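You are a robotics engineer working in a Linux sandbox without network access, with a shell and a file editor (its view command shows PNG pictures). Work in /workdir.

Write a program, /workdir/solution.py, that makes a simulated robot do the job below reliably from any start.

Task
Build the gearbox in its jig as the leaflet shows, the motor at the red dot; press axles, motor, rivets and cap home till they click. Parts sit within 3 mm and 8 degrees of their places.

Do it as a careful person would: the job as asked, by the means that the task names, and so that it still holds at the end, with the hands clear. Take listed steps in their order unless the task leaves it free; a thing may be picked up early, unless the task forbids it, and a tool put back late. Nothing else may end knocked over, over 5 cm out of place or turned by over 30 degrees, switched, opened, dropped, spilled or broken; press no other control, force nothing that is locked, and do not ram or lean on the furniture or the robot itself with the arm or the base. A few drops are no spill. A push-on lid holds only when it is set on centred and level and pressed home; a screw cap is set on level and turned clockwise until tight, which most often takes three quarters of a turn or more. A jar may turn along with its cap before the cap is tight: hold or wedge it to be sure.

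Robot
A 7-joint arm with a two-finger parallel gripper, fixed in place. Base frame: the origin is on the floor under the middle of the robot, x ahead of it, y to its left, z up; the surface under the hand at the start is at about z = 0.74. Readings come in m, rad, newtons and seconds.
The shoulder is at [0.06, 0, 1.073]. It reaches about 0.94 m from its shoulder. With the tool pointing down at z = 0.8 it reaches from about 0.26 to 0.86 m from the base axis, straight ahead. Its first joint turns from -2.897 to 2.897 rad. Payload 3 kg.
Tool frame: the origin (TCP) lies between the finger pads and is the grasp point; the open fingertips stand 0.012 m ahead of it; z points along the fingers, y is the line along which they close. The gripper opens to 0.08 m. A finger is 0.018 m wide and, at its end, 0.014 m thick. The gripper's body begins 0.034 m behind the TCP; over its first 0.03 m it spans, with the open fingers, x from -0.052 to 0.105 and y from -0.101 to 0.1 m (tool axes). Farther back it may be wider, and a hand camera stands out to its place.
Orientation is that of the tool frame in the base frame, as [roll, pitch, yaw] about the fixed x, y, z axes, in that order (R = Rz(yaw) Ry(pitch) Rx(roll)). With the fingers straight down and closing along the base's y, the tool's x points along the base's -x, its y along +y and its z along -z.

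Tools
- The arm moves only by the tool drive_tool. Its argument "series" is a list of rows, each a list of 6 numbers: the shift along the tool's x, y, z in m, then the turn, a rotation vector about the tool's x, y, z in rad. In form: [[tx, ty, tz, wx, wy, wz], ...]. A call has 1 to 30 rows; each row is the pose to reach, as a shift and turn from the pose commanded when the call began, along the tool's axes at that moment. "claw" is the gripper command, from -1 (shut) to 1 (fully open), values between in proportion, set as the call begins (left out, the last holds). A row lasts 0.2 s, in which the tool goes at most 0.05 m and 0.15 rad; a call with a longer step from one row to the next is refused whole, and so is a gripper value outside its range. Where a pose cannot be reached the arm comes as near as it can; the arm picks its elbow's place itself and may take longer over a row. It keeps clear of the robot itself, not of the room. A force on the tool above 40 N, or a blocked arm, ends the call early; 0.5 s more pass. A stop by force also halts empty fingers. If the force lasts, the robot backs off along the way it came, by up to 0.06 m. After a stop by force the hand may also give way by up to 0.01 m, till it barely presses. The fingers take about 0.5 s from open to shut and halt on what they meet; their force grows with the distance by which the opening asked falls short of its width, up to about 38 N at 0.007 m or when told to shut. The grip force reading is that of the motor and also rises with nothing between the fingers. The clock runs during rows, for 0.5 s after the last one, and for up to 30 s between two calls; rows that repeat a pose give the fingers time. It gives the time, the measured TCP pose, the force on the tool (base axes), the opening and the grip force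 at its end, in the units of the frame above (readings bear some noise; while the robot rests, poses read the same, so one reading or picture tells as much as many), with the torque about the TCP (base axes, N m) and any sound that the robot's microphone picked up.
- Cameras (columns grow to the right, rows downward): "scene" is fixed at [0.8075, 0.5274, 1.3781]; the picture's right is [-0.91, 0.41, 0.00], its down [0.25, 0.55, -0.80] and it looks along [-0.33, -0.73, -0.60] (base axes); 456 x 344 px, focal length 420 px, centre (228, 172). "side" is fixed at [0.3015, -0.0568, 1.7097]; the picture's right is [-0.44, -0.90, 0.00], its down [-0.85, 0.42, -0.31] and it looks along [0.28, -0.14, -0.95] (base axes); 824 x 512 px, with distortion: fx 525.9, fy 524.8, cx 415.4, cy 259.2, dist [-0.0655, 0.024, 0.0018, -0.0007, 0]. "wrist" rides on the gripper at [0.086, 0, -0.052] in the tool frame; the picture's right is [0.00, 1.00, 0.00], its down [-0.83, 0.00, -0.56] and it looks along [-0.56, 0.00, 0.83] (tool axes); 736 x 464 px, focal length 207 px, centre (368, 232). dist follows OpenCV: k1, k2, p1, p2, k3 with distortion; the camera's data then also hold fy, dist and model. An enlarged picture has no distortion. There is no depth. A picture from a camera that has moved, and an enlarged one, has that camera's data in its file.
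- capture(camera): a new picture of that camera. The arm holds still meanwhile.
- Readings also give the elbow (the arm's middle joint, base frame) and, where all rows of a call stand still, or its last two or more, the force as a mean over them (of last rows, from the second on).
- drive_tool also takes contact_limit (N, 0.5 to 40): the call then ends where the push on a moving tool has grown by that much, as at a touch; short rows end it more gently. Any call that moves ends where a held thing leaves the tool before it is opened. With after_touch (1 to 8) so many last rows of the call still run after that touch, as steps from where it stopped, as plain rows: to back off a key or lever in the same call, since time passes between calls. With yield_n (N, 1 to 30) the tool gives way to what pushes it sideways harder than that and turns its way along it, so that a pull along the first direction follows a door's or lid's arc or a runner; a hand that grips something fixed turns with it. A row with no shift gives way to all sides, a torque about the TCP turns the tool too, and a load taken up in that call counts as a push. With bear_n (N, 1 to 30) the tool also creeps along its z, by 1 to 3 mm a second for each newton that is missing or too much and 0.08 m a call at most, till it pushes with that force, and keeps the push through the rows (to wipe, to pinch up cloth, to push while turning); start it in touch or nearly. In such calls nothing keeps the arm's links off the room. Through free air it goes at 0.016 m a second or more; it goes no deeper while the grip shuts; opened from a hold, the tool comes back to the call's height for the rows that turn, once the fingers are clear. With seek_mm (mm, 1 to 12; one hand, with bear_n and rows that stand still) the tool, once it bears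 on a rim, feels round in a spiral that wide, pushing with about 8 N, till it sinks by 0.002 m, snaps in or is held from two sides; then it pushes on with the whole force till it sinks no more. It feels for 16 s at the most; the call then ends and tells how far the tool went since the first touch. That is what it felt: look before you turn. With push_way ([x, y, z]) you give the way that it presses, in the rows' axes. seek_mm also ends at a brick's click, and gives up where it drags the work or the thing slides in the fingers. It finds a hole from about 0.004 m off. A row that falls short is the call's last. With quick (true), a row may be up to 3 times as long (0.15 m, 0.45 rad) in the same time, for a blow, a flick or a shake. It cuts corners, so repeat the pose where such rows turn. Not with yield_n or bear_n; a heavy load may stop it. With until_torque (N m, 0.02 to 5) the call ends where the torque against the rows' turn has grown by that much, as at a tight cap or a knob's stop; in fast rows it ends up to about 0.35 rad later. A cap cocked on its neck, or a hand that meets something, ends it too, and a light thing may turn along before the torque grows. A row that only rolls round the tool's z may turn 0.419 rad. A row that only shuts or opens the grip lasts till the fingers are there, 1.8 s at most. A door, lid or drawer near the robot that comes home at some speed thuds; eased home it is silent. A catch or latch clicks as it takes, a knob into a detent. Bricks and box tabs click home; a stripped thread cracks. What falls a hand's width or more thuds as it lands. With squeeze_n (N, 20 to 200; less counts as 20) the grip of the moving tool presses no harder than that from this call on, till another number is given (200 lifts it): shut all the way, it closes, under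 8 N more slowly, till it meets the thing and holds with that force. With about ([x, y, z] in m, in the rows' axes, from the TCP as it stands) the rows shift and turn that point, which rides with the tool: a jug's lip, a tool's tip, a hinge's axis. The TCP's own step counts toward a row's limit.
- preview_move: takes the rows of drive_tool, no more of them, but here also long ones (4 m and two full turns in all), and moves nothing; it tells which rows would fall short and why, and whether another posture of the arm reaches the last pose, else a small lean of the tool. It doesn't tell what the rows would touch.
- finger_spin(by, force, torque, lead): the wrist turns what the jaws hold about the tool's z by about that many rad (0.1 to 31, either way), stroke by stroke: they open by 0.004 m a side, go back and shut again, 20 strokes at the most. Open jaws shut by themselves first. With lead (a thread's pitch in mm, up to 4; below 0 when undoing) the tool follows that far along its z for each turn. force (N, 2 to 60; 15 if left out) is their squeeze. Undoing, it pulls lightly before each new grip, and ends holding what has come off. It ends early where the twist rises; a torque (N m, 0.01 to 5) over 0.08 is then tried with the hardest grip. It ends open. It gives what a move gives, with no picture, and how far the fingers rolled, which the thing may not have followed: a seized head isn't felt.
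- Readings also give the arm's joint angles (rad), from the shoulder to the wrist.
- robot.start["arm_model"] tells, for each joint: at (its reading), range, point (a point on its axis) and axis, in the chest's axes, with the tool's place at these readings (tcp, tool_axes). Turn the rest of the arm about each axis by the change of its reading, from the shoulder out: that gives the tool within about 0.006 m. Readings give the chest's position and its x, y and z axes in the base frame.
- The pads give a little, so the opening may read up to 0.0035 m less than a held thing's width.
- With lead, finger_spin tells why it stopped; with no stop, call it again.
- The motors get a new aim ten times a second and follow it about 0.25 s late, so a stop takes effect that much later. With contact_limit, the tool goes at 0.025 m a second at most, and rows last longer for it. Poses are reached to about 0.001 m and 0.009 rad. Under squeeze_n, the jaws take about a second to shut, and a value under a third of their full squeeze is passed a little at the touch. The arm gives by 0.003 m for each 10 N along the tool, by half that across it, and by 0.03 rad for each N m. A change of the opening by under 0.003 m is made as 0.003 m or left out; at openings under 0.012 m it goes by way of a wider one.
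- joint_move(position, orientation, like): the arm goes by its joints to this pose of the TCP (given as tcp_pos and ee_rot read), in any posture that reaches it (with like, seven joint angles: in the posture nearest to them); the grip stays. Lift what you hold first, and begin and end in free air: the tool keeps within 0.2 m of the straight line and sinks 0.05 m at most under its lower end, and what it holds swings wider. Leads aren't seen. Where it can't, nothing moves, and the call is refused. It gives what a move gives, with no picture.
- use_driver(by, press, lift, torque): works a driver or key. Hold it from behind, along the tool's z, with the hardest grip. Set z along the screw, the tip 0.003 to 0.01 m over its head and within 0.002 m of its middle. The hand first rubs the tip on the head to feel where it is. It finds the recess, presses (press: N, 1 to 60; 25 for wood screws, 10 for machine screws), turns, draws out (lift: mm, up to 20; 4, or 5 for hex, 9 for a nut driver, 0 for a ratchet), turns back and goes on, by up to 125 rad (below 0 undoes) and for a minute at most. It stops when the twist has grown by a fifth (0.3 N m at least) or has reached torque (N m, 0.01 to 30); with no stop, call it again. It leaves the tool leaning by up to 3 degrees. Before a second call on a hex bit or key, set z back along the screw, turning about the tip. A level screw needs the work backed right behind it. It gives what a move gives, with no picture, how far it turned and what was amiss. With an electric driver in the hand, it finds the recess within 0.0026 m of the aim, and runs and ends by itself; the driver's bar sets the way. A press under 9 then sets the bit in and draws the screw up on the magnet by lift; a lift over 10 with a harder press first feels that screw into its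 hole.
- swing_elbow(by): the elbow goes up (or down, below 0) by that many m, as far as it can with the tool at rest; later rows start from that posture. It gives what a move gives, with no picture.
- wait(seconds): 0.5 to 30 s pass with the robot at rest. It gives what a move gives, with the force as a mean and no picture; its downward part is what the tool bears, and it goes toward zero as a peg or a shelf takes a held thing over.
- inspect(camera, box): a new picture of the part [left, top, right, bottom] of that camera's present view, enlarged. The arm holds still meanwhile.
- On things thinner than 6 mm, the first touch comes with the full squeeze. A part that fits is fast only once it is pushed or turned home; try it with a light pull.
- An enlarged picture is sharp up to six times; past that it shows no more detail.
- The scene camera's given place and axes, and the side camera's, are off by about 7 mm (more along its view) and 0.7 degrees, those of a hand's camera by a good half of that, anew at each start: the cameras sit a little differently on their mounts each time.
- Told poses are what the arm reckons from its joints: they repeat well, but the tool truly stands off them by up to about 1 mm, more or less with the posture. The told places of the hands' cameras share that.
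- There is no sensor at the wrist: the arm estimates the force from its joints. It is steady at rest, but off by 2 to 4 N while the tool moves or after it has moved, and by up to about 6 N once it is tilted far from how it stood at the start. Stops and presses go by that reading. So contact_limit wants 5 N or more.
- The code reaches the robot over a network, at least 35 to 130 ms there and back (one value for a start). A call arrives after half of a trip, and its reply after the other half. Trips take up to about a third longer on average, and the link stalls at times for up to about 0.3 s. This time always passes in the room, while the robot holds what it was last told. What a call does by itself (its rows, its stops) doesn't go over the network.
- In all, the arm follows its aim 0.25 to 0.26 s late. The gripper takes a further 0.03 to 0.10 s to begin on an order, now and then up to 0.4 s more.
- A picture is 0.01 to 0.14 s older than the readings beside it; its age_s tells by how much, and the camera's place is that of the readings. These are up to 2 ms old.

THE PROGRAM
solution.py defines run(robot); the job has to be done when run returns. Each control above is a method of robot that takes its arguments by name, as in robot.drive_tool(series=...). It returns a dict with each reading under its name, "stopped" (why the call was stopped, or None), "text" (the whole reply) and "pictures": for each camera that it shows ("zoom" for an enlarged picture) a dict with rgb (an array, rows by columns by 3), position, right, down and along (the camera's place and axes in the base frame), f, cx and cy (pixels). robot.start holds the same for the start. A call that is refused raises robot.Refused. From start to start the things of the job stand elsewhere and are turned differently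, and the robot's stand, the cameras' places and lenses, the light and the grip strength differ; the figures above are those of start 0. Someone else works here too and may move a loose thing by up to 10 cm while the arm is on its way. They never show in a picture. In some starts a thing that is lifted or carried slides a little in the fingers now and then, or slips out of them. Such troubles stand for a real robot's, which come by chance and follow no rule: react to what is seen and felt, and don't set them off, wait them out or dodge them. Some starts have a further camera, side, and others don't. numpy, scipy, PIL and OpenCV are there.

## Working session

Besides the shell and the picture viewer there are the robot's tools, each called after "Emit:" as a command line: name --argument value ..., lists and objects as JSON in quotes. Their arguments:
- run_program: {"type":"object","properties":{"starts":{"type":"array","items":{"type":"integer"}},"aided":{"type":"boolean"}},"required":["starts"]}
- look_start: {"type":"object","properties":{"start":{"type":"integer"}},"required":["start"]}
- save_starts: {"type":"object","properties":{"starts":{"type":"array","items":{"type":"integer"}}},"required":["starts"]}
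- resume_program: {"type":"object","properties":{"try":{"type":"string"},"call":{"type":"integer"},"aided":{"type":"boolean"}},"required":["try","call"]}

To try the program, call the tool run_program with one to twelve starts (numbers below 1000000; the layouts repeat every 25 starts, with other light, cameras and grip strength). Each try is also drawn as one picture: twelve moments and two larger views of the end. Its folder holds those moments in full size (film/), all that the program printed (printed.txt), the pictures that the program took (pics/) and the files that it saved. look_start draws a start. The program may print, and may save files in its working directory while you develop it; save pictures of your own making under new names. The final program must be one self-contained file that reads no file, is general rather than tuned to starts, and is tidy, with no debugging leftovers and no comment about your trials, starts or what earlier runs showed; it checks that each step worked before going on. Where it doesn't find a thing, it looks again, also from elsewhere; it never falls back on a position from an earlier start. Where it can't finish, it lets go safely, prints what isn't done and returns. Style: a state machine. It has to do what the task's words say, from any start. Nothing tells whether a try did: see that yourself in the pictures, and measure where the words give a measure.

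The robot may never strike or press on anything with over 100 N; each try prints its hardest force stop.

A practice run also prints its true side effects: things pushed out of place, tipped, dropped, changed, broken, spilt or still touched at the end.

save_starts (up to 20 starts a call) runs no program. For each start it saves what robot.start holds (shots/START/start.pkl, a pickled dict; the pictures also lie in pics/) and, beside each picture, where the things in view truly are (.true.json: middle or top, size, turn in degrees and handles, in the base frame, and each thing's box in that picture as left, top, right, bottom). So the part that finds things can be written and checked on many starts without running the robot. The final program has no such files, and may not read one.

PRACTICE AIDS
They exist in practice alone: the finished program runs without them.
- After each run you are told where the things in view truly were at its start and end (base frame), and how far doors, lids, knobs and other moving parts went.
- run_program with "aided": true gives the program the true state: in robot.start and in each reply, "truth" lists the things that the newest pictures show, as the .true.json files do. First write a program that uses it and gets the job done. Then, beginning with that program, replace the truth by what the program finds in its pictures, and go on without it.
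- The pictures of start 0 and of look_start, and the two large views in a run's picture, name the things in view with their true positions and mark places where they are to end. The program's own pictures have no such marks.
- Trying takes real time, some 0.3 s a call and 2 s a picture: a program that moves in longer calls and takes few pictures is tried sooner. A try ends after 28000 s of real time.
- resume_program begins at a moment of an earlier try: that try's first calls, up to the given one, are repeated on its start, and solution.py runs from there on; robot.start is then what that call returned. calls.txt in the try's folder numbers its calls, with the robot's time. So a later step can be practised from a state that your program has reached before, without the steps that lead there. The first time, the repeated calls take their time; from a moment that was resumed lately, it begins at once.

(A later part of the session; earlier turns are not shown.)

```bash
cd /workdir; ls; wc -l src/*; ls runs | tail -20; free -m
```

```text
build.py
dev
m.png
m2.png
mont.py
pics
runs
shots
solution.py
src
start0
summ.py
   106 src/a_head.py
   147 src/b_shape.py
   164 src/c_models.py
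   206 src/d_view.py
   208 src/e_arm.py
   248 src/f_plan.py
   103 src/g_eyes.py
   302 src/h_find.py
   225 src/i_bench.py
   551 src/j_job.py
  2260 total
018_start0
019_start0
020_start0
020_start1
020_start11
020_start2
020_start5
020_start8
021_start1
021_start10
021_start11
021_start12
021_start13
021_start14
021_start3
021_start4
021_start6
021_start7
021_start8
021_start9
               total        used        free      shared  buff/cache   available
Mem:            3984         361        3000          13         854        3623
Swap:              0           0           0
```

```bash
cd /workdir; cat src/j_job*
```

```text
# ---------------------------------------------------------------- the job

class State(Enum):
    SURVEY = auto()
    SEARCH = auto()
    CHOOSE = auto()
    VERIFY = auto()
    LOCATE = auto()
    PLAN = auto()
    PICK = auto()
    CARRY = auto()
    ALIGN = auto()
    INSERT = auto()
    PRESS = auto()
    WITHDRAW = auto()
    RELEASE = auto()
    CHECK = auto()
    FINISH = auto()
    DONE = auto()


STATIONS = ((-280, -400), (-280, -250), (-280, -100), (-100, -100), (80, -100), (80, -250), (-100, -250),
            (80, -400), (-100, -400))
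# Where a part that has met a rim is tried next, in mm toward the camera and across.
RETRIES = ((0, 0), (0, 0), (0.8, 0), (-0.8, 0), (0, 0.8), (0, -0.8), (1.6, 0), (-1.6, 0),
           (1, 1.2), (-1, -1.2), (1, -1.2), (-1, 1.2))
SURE = 0.5              # a part that scores less from afar may be something else
MOST_LOOKS = 24         # for one step of the leaflet
MOST_SEARCHES = 6


class Job:
    """The state machine. Each state is the method of its name and returns the state that follows."""

    def __init__(self, robot):
        self.robot = robot
        self.arm = Arm(robot)
        self.eyes = Eyes(robot, self.arm)
        self.bench = None
        self.first_views = []   # of the whole field
        self.views = []         # the latest such
        self.doubted = []       # kinds and places at which a part was not found or could not be taken
        self.mislaid = set()    # the kinds of which a part has been dropped or has gone from its place
        self.step = None
        self.part = None        # the part that is being worked on
        self.aside = False      # whether that part is only in the way
        self.guided = False     # whether it stands in its guide, short of its seat
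        self.move = None
        self.held = None        # the part's pose in the tool while it is held
        self.grip = 0.0         # the opening on it
        self.shift = np.zeros(3)    # of this try from where the goal was measured
        self.error = np.eye(4)  # what makes told poses true at the goal
        self.begin_step(STEPS[0])

    def run(self):
        state = State.SURVEY
        while state is not State.DONE:
            state = self.enter(state)

    def enter(self, state):
        return getattr(self, state.name.lower())()

    def begin_step(self, step):
        self.step = step
        self.tries = Counter()
        self.looked_from = []
        self.arm.clicked = False

    # ------------------------------------------------------------ moving and looking

    def travel(self, T, gap=None, again=True):
        """Goes up, over and down to a pose by the shortest way that has room. Tells whether it arrived."""
        arm, bench = self.arm, self.bench
        if arm.contorted:
            self.straighten()
        relief = bench.overview(self.part if self.held is not None else None)
        load = [BODY, finger_points(0, max(arm.gap, gap or 0) / MM)]
        if self.held is not None:
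            load.append(apply(self.held, self.part.kind.shape.corners))
        load = np.vstack(load)

        def routes():
            if min(arm.aim[2, 3], T[2, 3]) > bench.floor + 0.065:
                yield [T]
            for hubs, height in itertools.product(((), (0,), (1,), (0, 1)), (0.09, 0.13, 0.2, 0.28)):
                ends = [moved(P, EZ * max(0.0, bench.floor + height - P[2, 3])) for P in (arm.aim, T)]
                middle = [pose(bench.free_spot() + EZ * height, ends[i][:3, :3]) for i in hubs]
                yield [ends[0], *middle, ends[1], T]

        best = (np.inf,)
        for route in routes():
            poses = np.array(arm.path(route, 0.015))
            tight, wide = relief.room(carried(poses, load))
            risk = 8 * (wide < 8 * MM).sum() + 200 * (tight < 0).sum() + 200 * (arm.joints.solve(poses)[1] < 0.03).sum()
            best = min(best, (risk + len(poses), route), key=first)
            if risk == 0:
                break
        stopped = arm.move(*best[1], rest=2, gap=gap)
        if stopped and again:
            self.straighten()
            return self.travel(T, gap, False)
        if stopped:
            bench.failed.append(T)
        return not stopped

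    def straighten(self):
        """Takes the arm back to its usual posture, high above the middle of the field."""
        arm, bench = self.arm, self.bench
        bearing = arm.joints.bearing(at(bench.board.pose, -100, -200))
        hub = (arm.joints.shoulder + 0.55 * direction(bearing)) * (1, 1, 0) + (bench.floor + 0.22) * EZ
        risen = nudged(arm.aim, np.r_[0, 0, max(bench.floor + 0.17 - arm.aim[2, 3], 0.03), arm.wrist_bend])
        arm.move(risen, speed=0.02)
        arm.move(pose(hub, arm.aim[:3, :3]))
        arm.unwind(pose(hub, tool_axes(bearing)))

    def rise(self, height):
        return self.arm.move(moved(self.arm.aim, EZ * height), speed=0.012, rest=1)

    def photo(self, points, margin):
        return self.bench.clutter.mark(self.eyes.look(points, margin))

    def scan(self, board, round_):
        """Pictures of the whole field; each round takes them from other places."""
        dx, dy, yaw = ((0, 0, 0), (-60, 50, 25), (-30, -30, -25))[round_ % 3]
        R = tool_axes(heading(board) + (90 + yaw) * DEG)
        views = []
        for i, (x, y) in enumerate(STATIONS):
            place = at(board, x + dx, y + dy, 200) - R[:, 0] * 0.087
            excess = distance(place[:2], self.arm.joints.shoulder[:2]) - 0.76
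            T = pose(place - max(excess, 0.0) * direction(self.arm.joints.bearing(place)), R)
            if self.bench:
                self.travel(T if yaw else self.first_views[i].tool)
            else:
                self.arm.move(T, rest=2)
            views.append(self.eyes.look_down())
        return views

    def take_stock(self, views, levels):
        """Finds the loose parts and the clutter in pictures of the whole field. What is new in them counts most."""
        bench, board = self.bench, self.bench.board.pose
        self.views, wanted = views, bench.wanted()
        bench.loose = [part for part in bench.loose if part.kind is AXLE and part.score > SURE]
        for kind in filter(wanted.get, (CASE, PLATE)):
            met, T = spot_slab(kind, views, board, bench.things())
            if met > 0.35:
                bench.loose.append(Thing(kind, T))
        if len(bench.fixtures) < 3:
            bench.fixtures += [Thing(REST, flat_pose(*part.pose[:2, 3], bench.floor, heading(part.pose)))
                               for part in bench.loose if part.kind is PLATE]
        stale = [view is not old and distance(view.eye, old.eye) < 25 * MM and view.unchanged(old, bench.floor + 8 * MM)
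                 for view, old in zip(views, self.first_views)]
        for least, kinds in ((80, (OUTPUT, GEAR, ROLLER)), (36, (CAP, *SLEEVES, MOTOR)), (26, (RIVET, AXLE))):
            bench.clutter = Clutter(views, board, bench.things(), least)
            for kind in kinds:
                missing = wanted[kind] - sum(part.kind is kind for part in bench.loose)
                doubted = [place for other, place in self.doubted if other is kind]
                for view, same in zip(views, stale):
                    bench.clutter.mark(view).weight *= 1 - 0.5 * same * (kind in self.mislaid)
                if missing > 0:
                    parts = find_parts(kind, missing, views, board, bench.things(), levels, doubted)
                    bench.loose += parts[:missing]
                    bench.spares[kind] = parts[missing:missing + 3]
        bench.clutter = Clutter(views, board, bench.things(), 16)

    def measure(self):
        """Looks at the part from two sides and corrects its pose. Tells whether it is there."""
        bench, part = self.bench, self.part
        views = []
        for T in sorted(bench.look_poses(part, self.eyes, self.looked_from), key=lambda T: distance(T, self.arm.aim)):
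            self.travel(T)
            views.append(self.photo(part.middle, 1.3 * part.kind.radius + 0.01))
        if not views:
            return False
        if bench.built and bench.on_jig(part):
            error, _ = bench.register(views, bench.jig)
            for view in views:
                view.pose = error @ view.pose
        if part.kind.length:
            solids = [thing.solid for thing in bench.things(part)]
            T, _ = fit_pose(views, part.kind, part.pose, (5, 5, 3, 1, 1, 4), (4, 2.5, 1.5), solids)
            T, score = fit_pose(views, part.kind, T, (2, 2, 2, 3, 3, 2), (1.5, 1, 0.6, 0.4, 0.25), solids)
        else:
            score, T = identify(part.kind, part.middle, views, bench.things(part), bench.floor, part.pose)
        if score < 0.5 - 0.015 * self.tries["search"]:
            self.looked_from += [view.eye for view in views]
            return False
        part.pose, part.score = T, 1.0
        return True

    def give_up_place(self):
        """Forgets where the part was thought to be. Tells whether the latest search has another place for it."""
        bench, part = self.bench, self.part
        self.doubted.append((part.kind, part.middle))
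        bench.loose.remove(part)
        if not bench.spares.get(part.kind):
            return False
        bench.loose.append(bench.spares[part.kind].pop(0))
        bench.clutter = Clutter(self.views, bench.board.pose, bench.things(), 16)
        return True

    def close_up(self, fixture, points):
        """A close picture of some points on the jig or the board; also measures the error of told poses there."""
        views = [self.photo(np.vstack(fixture.blocks), 3 * MM), self.photo(points, 8 * MM)]
        self.error, _ = self.bench.register(views, fixture)
        return views[1]

    def find_in_hand(self, view):
        """Measures how the part sits between the fingers; it may have slid down in them, or swung about them."""
        kind, T, axes = self.part.kind, view.tool @ self.held, frame_along(-EZ, view.tool[:3, 0])
        found = fit_pose([view], kind, T, (0.5, 0.3, 0.25, 0.5, 1, 0.5), (0.8, 0.5, 0.35, 0.25, 0.15), axes=axes)
        pads, loose = pose(at(view.tool, z=6)), (0.7, 0.3, 1.5, 0.7, 4, 0.7)
        swings = (0, 8, -8, 16, -16, 24, -24, 32, -32) if found[1] < 0.7 else (0,)
        starts = [moved(pads @ pose(R=rot(axes[:, 1] * swing * DEG)) @ inv(pads) @ T, -EZ * depth * MM)
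                  for swing in swings for depth in (0, 2.5, 5, 8)]
        plain = replace(kind, toothed=None, pitch=0)
        rough = sorted((fit_pose([view], plain, start, loose, (1.2, 0.8, 0.5), axes=axes) for start in starts), key=second)
        slid = max((fit_pose([view], kind, start, loose, (0.6, 0.35, 0.25, 0.15), axes=axes) for start, _ in rough[-3:]), key=second)
        T, met = slid if slid[1] > found[1] + 0.08 else found
        if met > 0.3:
            self.held = inv(view.tool) @ T

    def in_hand(self):
        """The present hold, as the only way to take the part."""
        self.part.pose = self.arm.aim @ self.held
        return [[Grasp(0.0, self.arm.aim, self.part.pose, self.move.width)]]

    def lower(self, tool, enough):
        """Lowers the tool to a pose, or to so far above it, easing the part past a rim. Tells whether it got there."""
        arm = self.arm
        for _ in range(4):
            touched = arm.creep(tool, 7, 1.2 * MM)
            short = arm.pose[2, 3] - tool[2, 3]
            if not touched or short < enough:
                return True
            if self.lost() or arm.press(9, min(short, 2.5 * MM)) < min(short - 0.7 * MM, 1.5 * MM):
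                break
        return False

    def set_down(self):
        """Lowers what is held onto a free spot till it touches, and lets go."""
        arm = self.arm
        spot = pose(self.bench.free_spot(self.part), tool_axes(yaw_and_lean(arm.aim)[0]))
        self.travel(moved(spot, 0.07 * EZ))
        arm.creep(moved(arm.aim, EZ * (spot[2, 3] + 13 * MM - arm.aim[2, 3])), 7, 1.5 * MM)
        arm.grip(self.grip + OPENING * MM)
        self.held = None
        self.rise(50 * MM)

    def offset_from_seat(self):
        """The part's distance from its seat sideways and upward (mm), and its turn from it (degrees)."""
        kind, seat = self.part.kind, self.bench.seat(self.step)
        shift = (self.part.middle - at(seat, z=kind.height / 2)) / MM
        turn = min(angle_between(T[:3, 2], self.part.pose[:3, 2]) if kind.round else
                   np.linalg.norm(rotvec(inv(T) @ self.part.pose)) for T in alike_poses(kind, seat, 1))
        return math.hypot(*shift[:2]), shift[2], turn / DEG

    def judge(self):
        """Decides from the part's measured pose what it needs next."""
        self.guided = False
        if self.aside or self.part.kind is not self.step.kind:
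            return State.PLAN
        across, above, turn = self.offset_from_seat()
        if across > 2.5 or turn > 10 or above > self.step.entry - 0.5:
            return State.PLAN
        fast = self.arm.clicked or not self.step.clicks or self.tries["press"] >= 2
        if fast and above < (2.0 if self.arm.clicked else 1.3) and turn < 5:
            self.part.pose = self.bench.seat(self.step)
            self.bench.loose.remove(self.part)
            self.bench.built[self.step] = self.part
            return State.CHOOSE
        self.guided = self.tries["home"] < 2 * self.tries["seat"] + 1
        return State.PLAN

    def lost(self):
        return self.arm.gap < max(0.7 * MM, self.grip - 3 * MM)

    # ------------------------------------------------------------ the states

    def survey(self):
        """Finds the bench and how the camera sits on the hand, then every part."""
        arm, eyes = self.arm, self.eyes
        views = [View(picture) for picture in self.robot.start["pictures"].values()]
        for turn in (0, -50, 100, -150, 200):
            if turn:
                centre = pose(arm.joints.shoulder)
                arm.move(centre @ flat_pose(0, 0, 0, turn * DEG) @ inv(centre) @ arm.aim, rest=1)
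                views = [View(self.robot.capture(camera=name)["pictures"][name]) for name in ("wrist", "scene")]
            score, rough = max((spot_board([view], flat_pose(0, 0, TABLE, 0), (-1000, 1000), (-1000, 1000), 10, 5)
                                for view in views), key=first)
            if score > 1.1:
                break
        else:
            return State.FINISH
        views = self.scan(rough, self.tries["survey"])
        fingers = []
        for gap in (0.016, 0.07):
            arm.move(pose(at(rough, -150, -330, 90), arm.aim[:3, :3]), gap=gap, rest=3)
            fingers.append(eyes.look_at_fingers())
        eyes.fit_place(fingers)
        for view in views:
            eyes.correct(view)
        _, rough = spot_board(views, rough, (-260, 260), (-200, 200), 3, 2)
        board = Thing(BOARD, fit_pose(views, BOARD, rough, (5, 5, 3, 0.01, 0.01, 2), (4, 2.5, 1.5))[0])
        met = eyes.fit_turn(views, [board], (2, 1.2, 0.8, 0.5))
        eyes.balance(views, board)
        jig_met, T = spot_slab(JIG, views, board.pose, [board])
        if min(met, jig_met) < 0.45:
            self.tries["survey"] += 1
            return State.SURVEY if self.tries["survey"] < 3 else State.FINISH
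        jig = Thing(JIG, T)
        eyes.fit_place(fingers)
        eyes.fit_turn(views, [board, jig], (1, 0.6, 0.4, 0.3))
        self.bench = Bench(arm.joints, board, jig)
        self.bench.loose = [Thing(AXLE, board.pose @ pose(np.r_[place, HOLDERS[AXLE][1]] * MM)) for place in AXLE_CUPS]
        self.first_views = views
        self.take_stock(views, (5, 11, 17, 25))
        return State.CHOOSE

    def search(self):
        """Looks over the whole field again."""
        self.tries["search"] += 1
        if self.tries["search"] > MOST_SEARCHES:
            return State.FINISH
        self.take_stock(self.scan(self.bench.board.pose, self.tries["search"] - 1), (2, 7, 12, 18, 25, 33, 41, 50))
        return State.CHOOSE

    def choose(self):
        """Takes the next part of the leaflet in turn, after whatever else lies on the jig.

        Before the first step it makes sure of every part, so that none is an unknown obstacle.
        """
        bench = self.bench
        step = next((step for step in STEPS if step not in bench.built), None)
        if step is None:
            return State.FINISH
        if step is not self.step:
            self.begin_step(step)
        unsure = [part for part in bench.loose if part.score < SURE and not bench.built]
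        in_the_way = [part for part in bench.loose if part.kind is not step.kind and bench.on_jig(part)
                      and not (bench.built and self.tries[part] >= 2)]
        parts = [part for part in bench.loose if part.kind is step.kind]
        self.aside = bool(in_the_way)
        if unsure:
            self.part = min(unsure, key=lambda part: distance(part.middle, self.arm.aim[:3, 3]))
            return State.VERIFY
        if not bench.built and len(bench.loose) < len(STEPS) and self.tries["search"] < 2:
            return State.SEARCH
        if in_the_way:
            self.part = min(in_the_way, key=lambda part: self.tries[part] - part.middle[2])
        elif parts:
            self.part = min(parts, key=lambda part: self.tries[part] + distance(part.middle, bench.seat(step)[:3, 3]))
        return State.LOCATE if in_the_way or parts else State.SEARCH

    def verify(self):
        """Looks closely at what may or may not be a part."""
        if not self.measure():
            self.give_up_place()
        return State.CHOOSE

    def locate(self):
        """Measures the part's pose before it is taken."""
        self.tries["look"] += 1
        if self.tries["look"] > MOST_LOOKS:
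            return State.FINISH
        if self.tries[self.part] < 4 and self.measure():
            return self.judge()
        if self.part.score > SURE:
            self.mislaid.add(self.part.kind)
        return State.CHOOSE if self.give_up_place() else State.SEARCH

    def plan(self):
        """Chooses a grasp and where to bring the part with it."""
        bench, part = self.bench, self.part
        self.move = self.guided and bench.plan_push(part, self.step) or \
            bench.plan(part, None if self.aside else self.step, self.tries)
        if self.move:
            return State.PICK
        self.tries[part] += 1
        near = [other for other in bench.loose if other is not part and self.tries[other] < self.tries[part]
                and distance(other.middle, part.middle) < other.kind.radius + part.kind.radius + 0.03]
        if not near:
            return State.CHOOSE
        self.part, self.aside = min(near, key=lambda other: distance(other.middle, part.middle)), True
        return State.LOCATE

    def pick(self):
        """Checks the part's place from just above it, goes down gently and takes it."""
        arm, part, move = self.arm, self.part, self.move
        kind = part.kind
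        clear = max(25 * MM, apply(move.part, kind.shape.corners)[:, 2].max() + 25 * MM - move.tool[2, 3])
        if not self.travel(moved(move.tool, EZ * clear), (move.width + OPENING) * MM):
            self.tries[part] += 1
            return State.LOCATE
        view = self.photo(apply(move.part, kind.shape.corners), 5 * MM)
        T, met = fit_pose([view], kind, move.part, (0.8, 0.8, 0.15, 0.3, 0.3, 1), (1.2, 0.8, 0.5, 0.35, 0.25),
                          [thing.solid for thing in self.bench.things(part)])
        if met < 0.3 or distance(T[:3, 3], move.part[:3, 3]) > 2.5 * MM:
            self.tries[part] += 1
            return State.LOCATE
        tool = T @ inv(move.part) @ move.tool
        arm.move(moved(tool, EZ * (clear - 10 * MM)), speed=0.01)
        if arm.creep(tool, step=2 * MM) and arm.pose[2, 3] - tool[2, 3] > 1.5 * MM:
            self.rise(clear)
            self.tries[part] += 1
            self.bench.failed.append(tool)
            return State.LOCATE
        arm.grip(0.0)
        self.bench.spares.clear()
        self.held = moved(inv(tool) @ T, (inv(arm.pose) @ tool)[:3, 3] * (1, 0, 1))
        self.grip = arm.gap
        if self.lost() or not move.rough and abs(arm.gap / MM - move.width + 0.7) > 2.5:
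            self.tries[part] += 1
            self.held = None
            arm.grip((move.width + OPENING) * MM)
            self.rise(clear)
            return State.LOCATE
        self.tries[move.goal.name] += 1
        self.tries["insert"] = 0
        self.error = np.eye(4)
        if move.goal.name == "home":
            move.spot = moved(arm.aim @ self.held, EZ * (move.spot[2, 3] - T[2, 3]))
            return State.INSERT
        self.rise(35 * MM)
        return State.CARRY

    def above_goal(self, height):
        """The tool's pose with the part so far above where it begins to be guided."""
        goal, spot = self.move.goal, self.move.spot
        top = max(goal.seat[2, 3] + goal.entry - spot[2, 3], 0.0) if goal.entry else 0.0
        return inv(self.error) @ moved(spot, EZ * (top + height)) @ inv(self.held)

    def dropped(self):
        self.held = None
        self.mislaid.add(self.part.kind)
        self.bench.loose.remove(self.part)
        self.rise(30 * MM)
        return State.SEARCH

    def carry(self):
        """Brings the part above its goal."""
        arrived = not self.lost() and self.travel(self.above_goal(10 * MM))
        if self.lost():
            return self.dropped()
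        if not arrived:
            return State.WITHDRAW
        return State.ALIGN if self.move.goal.entry else State.INSERT

    def align(self):
        """Measures the part in the hand and the goal under it, and brings the one over the other."""
        arm, bench, part, goal = self.arm, self.bench, self.part, self.move.goal
        before = self.held
        part.pose = arm.pose @ before
        points = np.vstack([*part.blocks, moved(goal.seat, EZ * goal.entry)[:3, 3]])
        self.find_in_hand(self.close_up(bench.jig if goal.name == "seat" else bench.board, points))
        if np.linalg.norm(rotvec(self.held @ inv(before))) > 4 * DEG:
            self.tries["insert"] += 1
            move = self.tries["insert"] < len(RETRIES) and bench.plan_onward(part, self.in_hand(), goal)
            self.move = move or self.move
            return State.CARRY if move else State.WITHDRAW
        toward, across = RETRIES[self.tries["insert"]]
        self.shift = frame_along(-EZ, arm.aim[:3, 0]) @ (toward, across, 0) * MM
        arm.move(moved(self.above_goal(3 * MM), self.shift), speed=0.004, rest=1)
        return State.INSERT

    def insert(self):
        """Lowers the part gently into its goal."""
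        arm, move, goal = self.arm, self.move, self.move.goal
        tool = inv(self.error) @ move.spot @ inv(self.held)
        lift = move.spot[2, 3] - goal.seat[2, 3]
        clicks = goal.name in ("seat", "home") and self.step.clicks
        arm.clicked = arm.popped = False
        if not goal.entry:
            arm.creep(tool, 7, 1.2 * MM)
            return State.RELEASE
        tool = moved(tool, self.shift * (goal.name != "home"))
        arrived = self.lower(tool, max(goal.entry - lift - 3 * MM, MM) if clicks else MM)
        if self.lost():
            return self.dropped()
        if goal.name == "home" or arrived:
            upright = tilt_of(tool @ UPSIDE_DOWN) < 15 * DEG and lift < 0.5 * MM
            return State.PRESS if clicks and (upright or goal.name == "home") else State.RELEASE
        self.tries["insert"] += 1
        arm.move(moved(arm.aim, EZ * max(self.above_goal(4 * MM)[2, 3] - arm.aim[2, 3], 3 * MM)), speed=0.004, rest=2)
        return State.ALIGN if self.tries["insert"] < len(RETRIES) else State.WITHDRAW

    def press(self):
        """Presses the held part home till it clicks."""
        self.tries["press"] += 1
        tool = inv(self.error) @ self.move.spot @ inv(self.held)
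        self.arm.press(32, self.arm.pose[2, 3] - tool[2, 3] + 3 * MM)
        return State.RELEASE

    def withdraw(self):
        """Takes a part that will not go in to a free spot, to begin with it anew."""
        self.tries["withdraw"] += 1
        self.rise(20 * MM)
        ways = self.in_hand()
        self.move = self.bench.plan_onward(self.part, ways, self.bench.aside_goal(self.part))
        self.error = np.eye(4)
        return State.CARRY if self.move and self.tries["withdraw"] < MOST_LOOKS else State.FINISH

    def release(self):
        """Opens a little and backs off upward."""
        arm, bench, part, goal = self.arm, self.bench, self.part, self.move.goal
        part.pose = self.error @ arm.pose @ self.held
        arm.grip(self.move.width * MM + (OPENING - 2) * MM)
        self.held = None
        self.rise(max(25 * MM, np.vstack(part.blocks)[:, 2].max() + 25 * MM - arm.aim[2, 3]))
        if goal.name not in ("seat", "home"):
            if goal.entry:
                part.pose = moved(part.pose, goal.seat[:3, 3] - self.move.spot[:3, 3])
            return State.CHOOSE if self.aside else State.LOCATE
        return State.CHECK

    def check(self):
        """Looks whether the part sits where the leaflet shows it, and heeds a snap that was heard to come undone."""
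        bench, part, step = self.bench, self.part, self.step
        kind, seat = part.kind, bench.seat(step)
        above = np.clip(self.offset_from_seat()[1], 0, step.entry) * MM
        view = self.close_up(bench.jig, np.vstack([apply(seat, kind.shape.corners), part.middle]))
        view.pose = self.error @ view.pose
        solids = [thing.solid for thing in bench.things(part)]
        spread = (0.6, 0.6, 1, 0.5, 0.5, 0.5) if kind.length else (0.2, 0.2, 1.5, 1, 1, 1)
        T, met = max((fit_pose([view], kind, moved(seat, EZ * lift), spread, (1, 0.6, 0.4, 0.25), solids)
                      for lift in np.arange(0, above + 1.5 * MM, 2.5 * MM)), key=second)
        if met > 0.4:
            part.pose = T
        following = self.judge() if met > 0.6 else State.LOCATE
        if self.arm.popped:
            self.arm.popped = False
            for other in [other for other in bench.built if other.kind is AXLE]:
                if kind is PLATE or abs(other.seat[0] - step.seat[0]) < (24 if kind is MOTOR else 1):
                    bench.undo(other)
                    following = State.CHOOSE
        return following

    def finish(self):
        """Takes the hand clear and tells what is not done."""
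        left = [step.kind.name for step in STEPS if not self.bench or step not in self.bench.built]
        if self.held is not None:
            self.set_down()
        if self.bench:
            self.travel(pose(self.bench.free_spot() + 0.22 * EZ, tool_axes(yaw_and_lean(self.arm.aim)[0])))
        print("Not built in: " + ", ".join(left) if left else "The gearbox is built.")
        return State.DONE


def run(robot):
    Job(robot).run()
```

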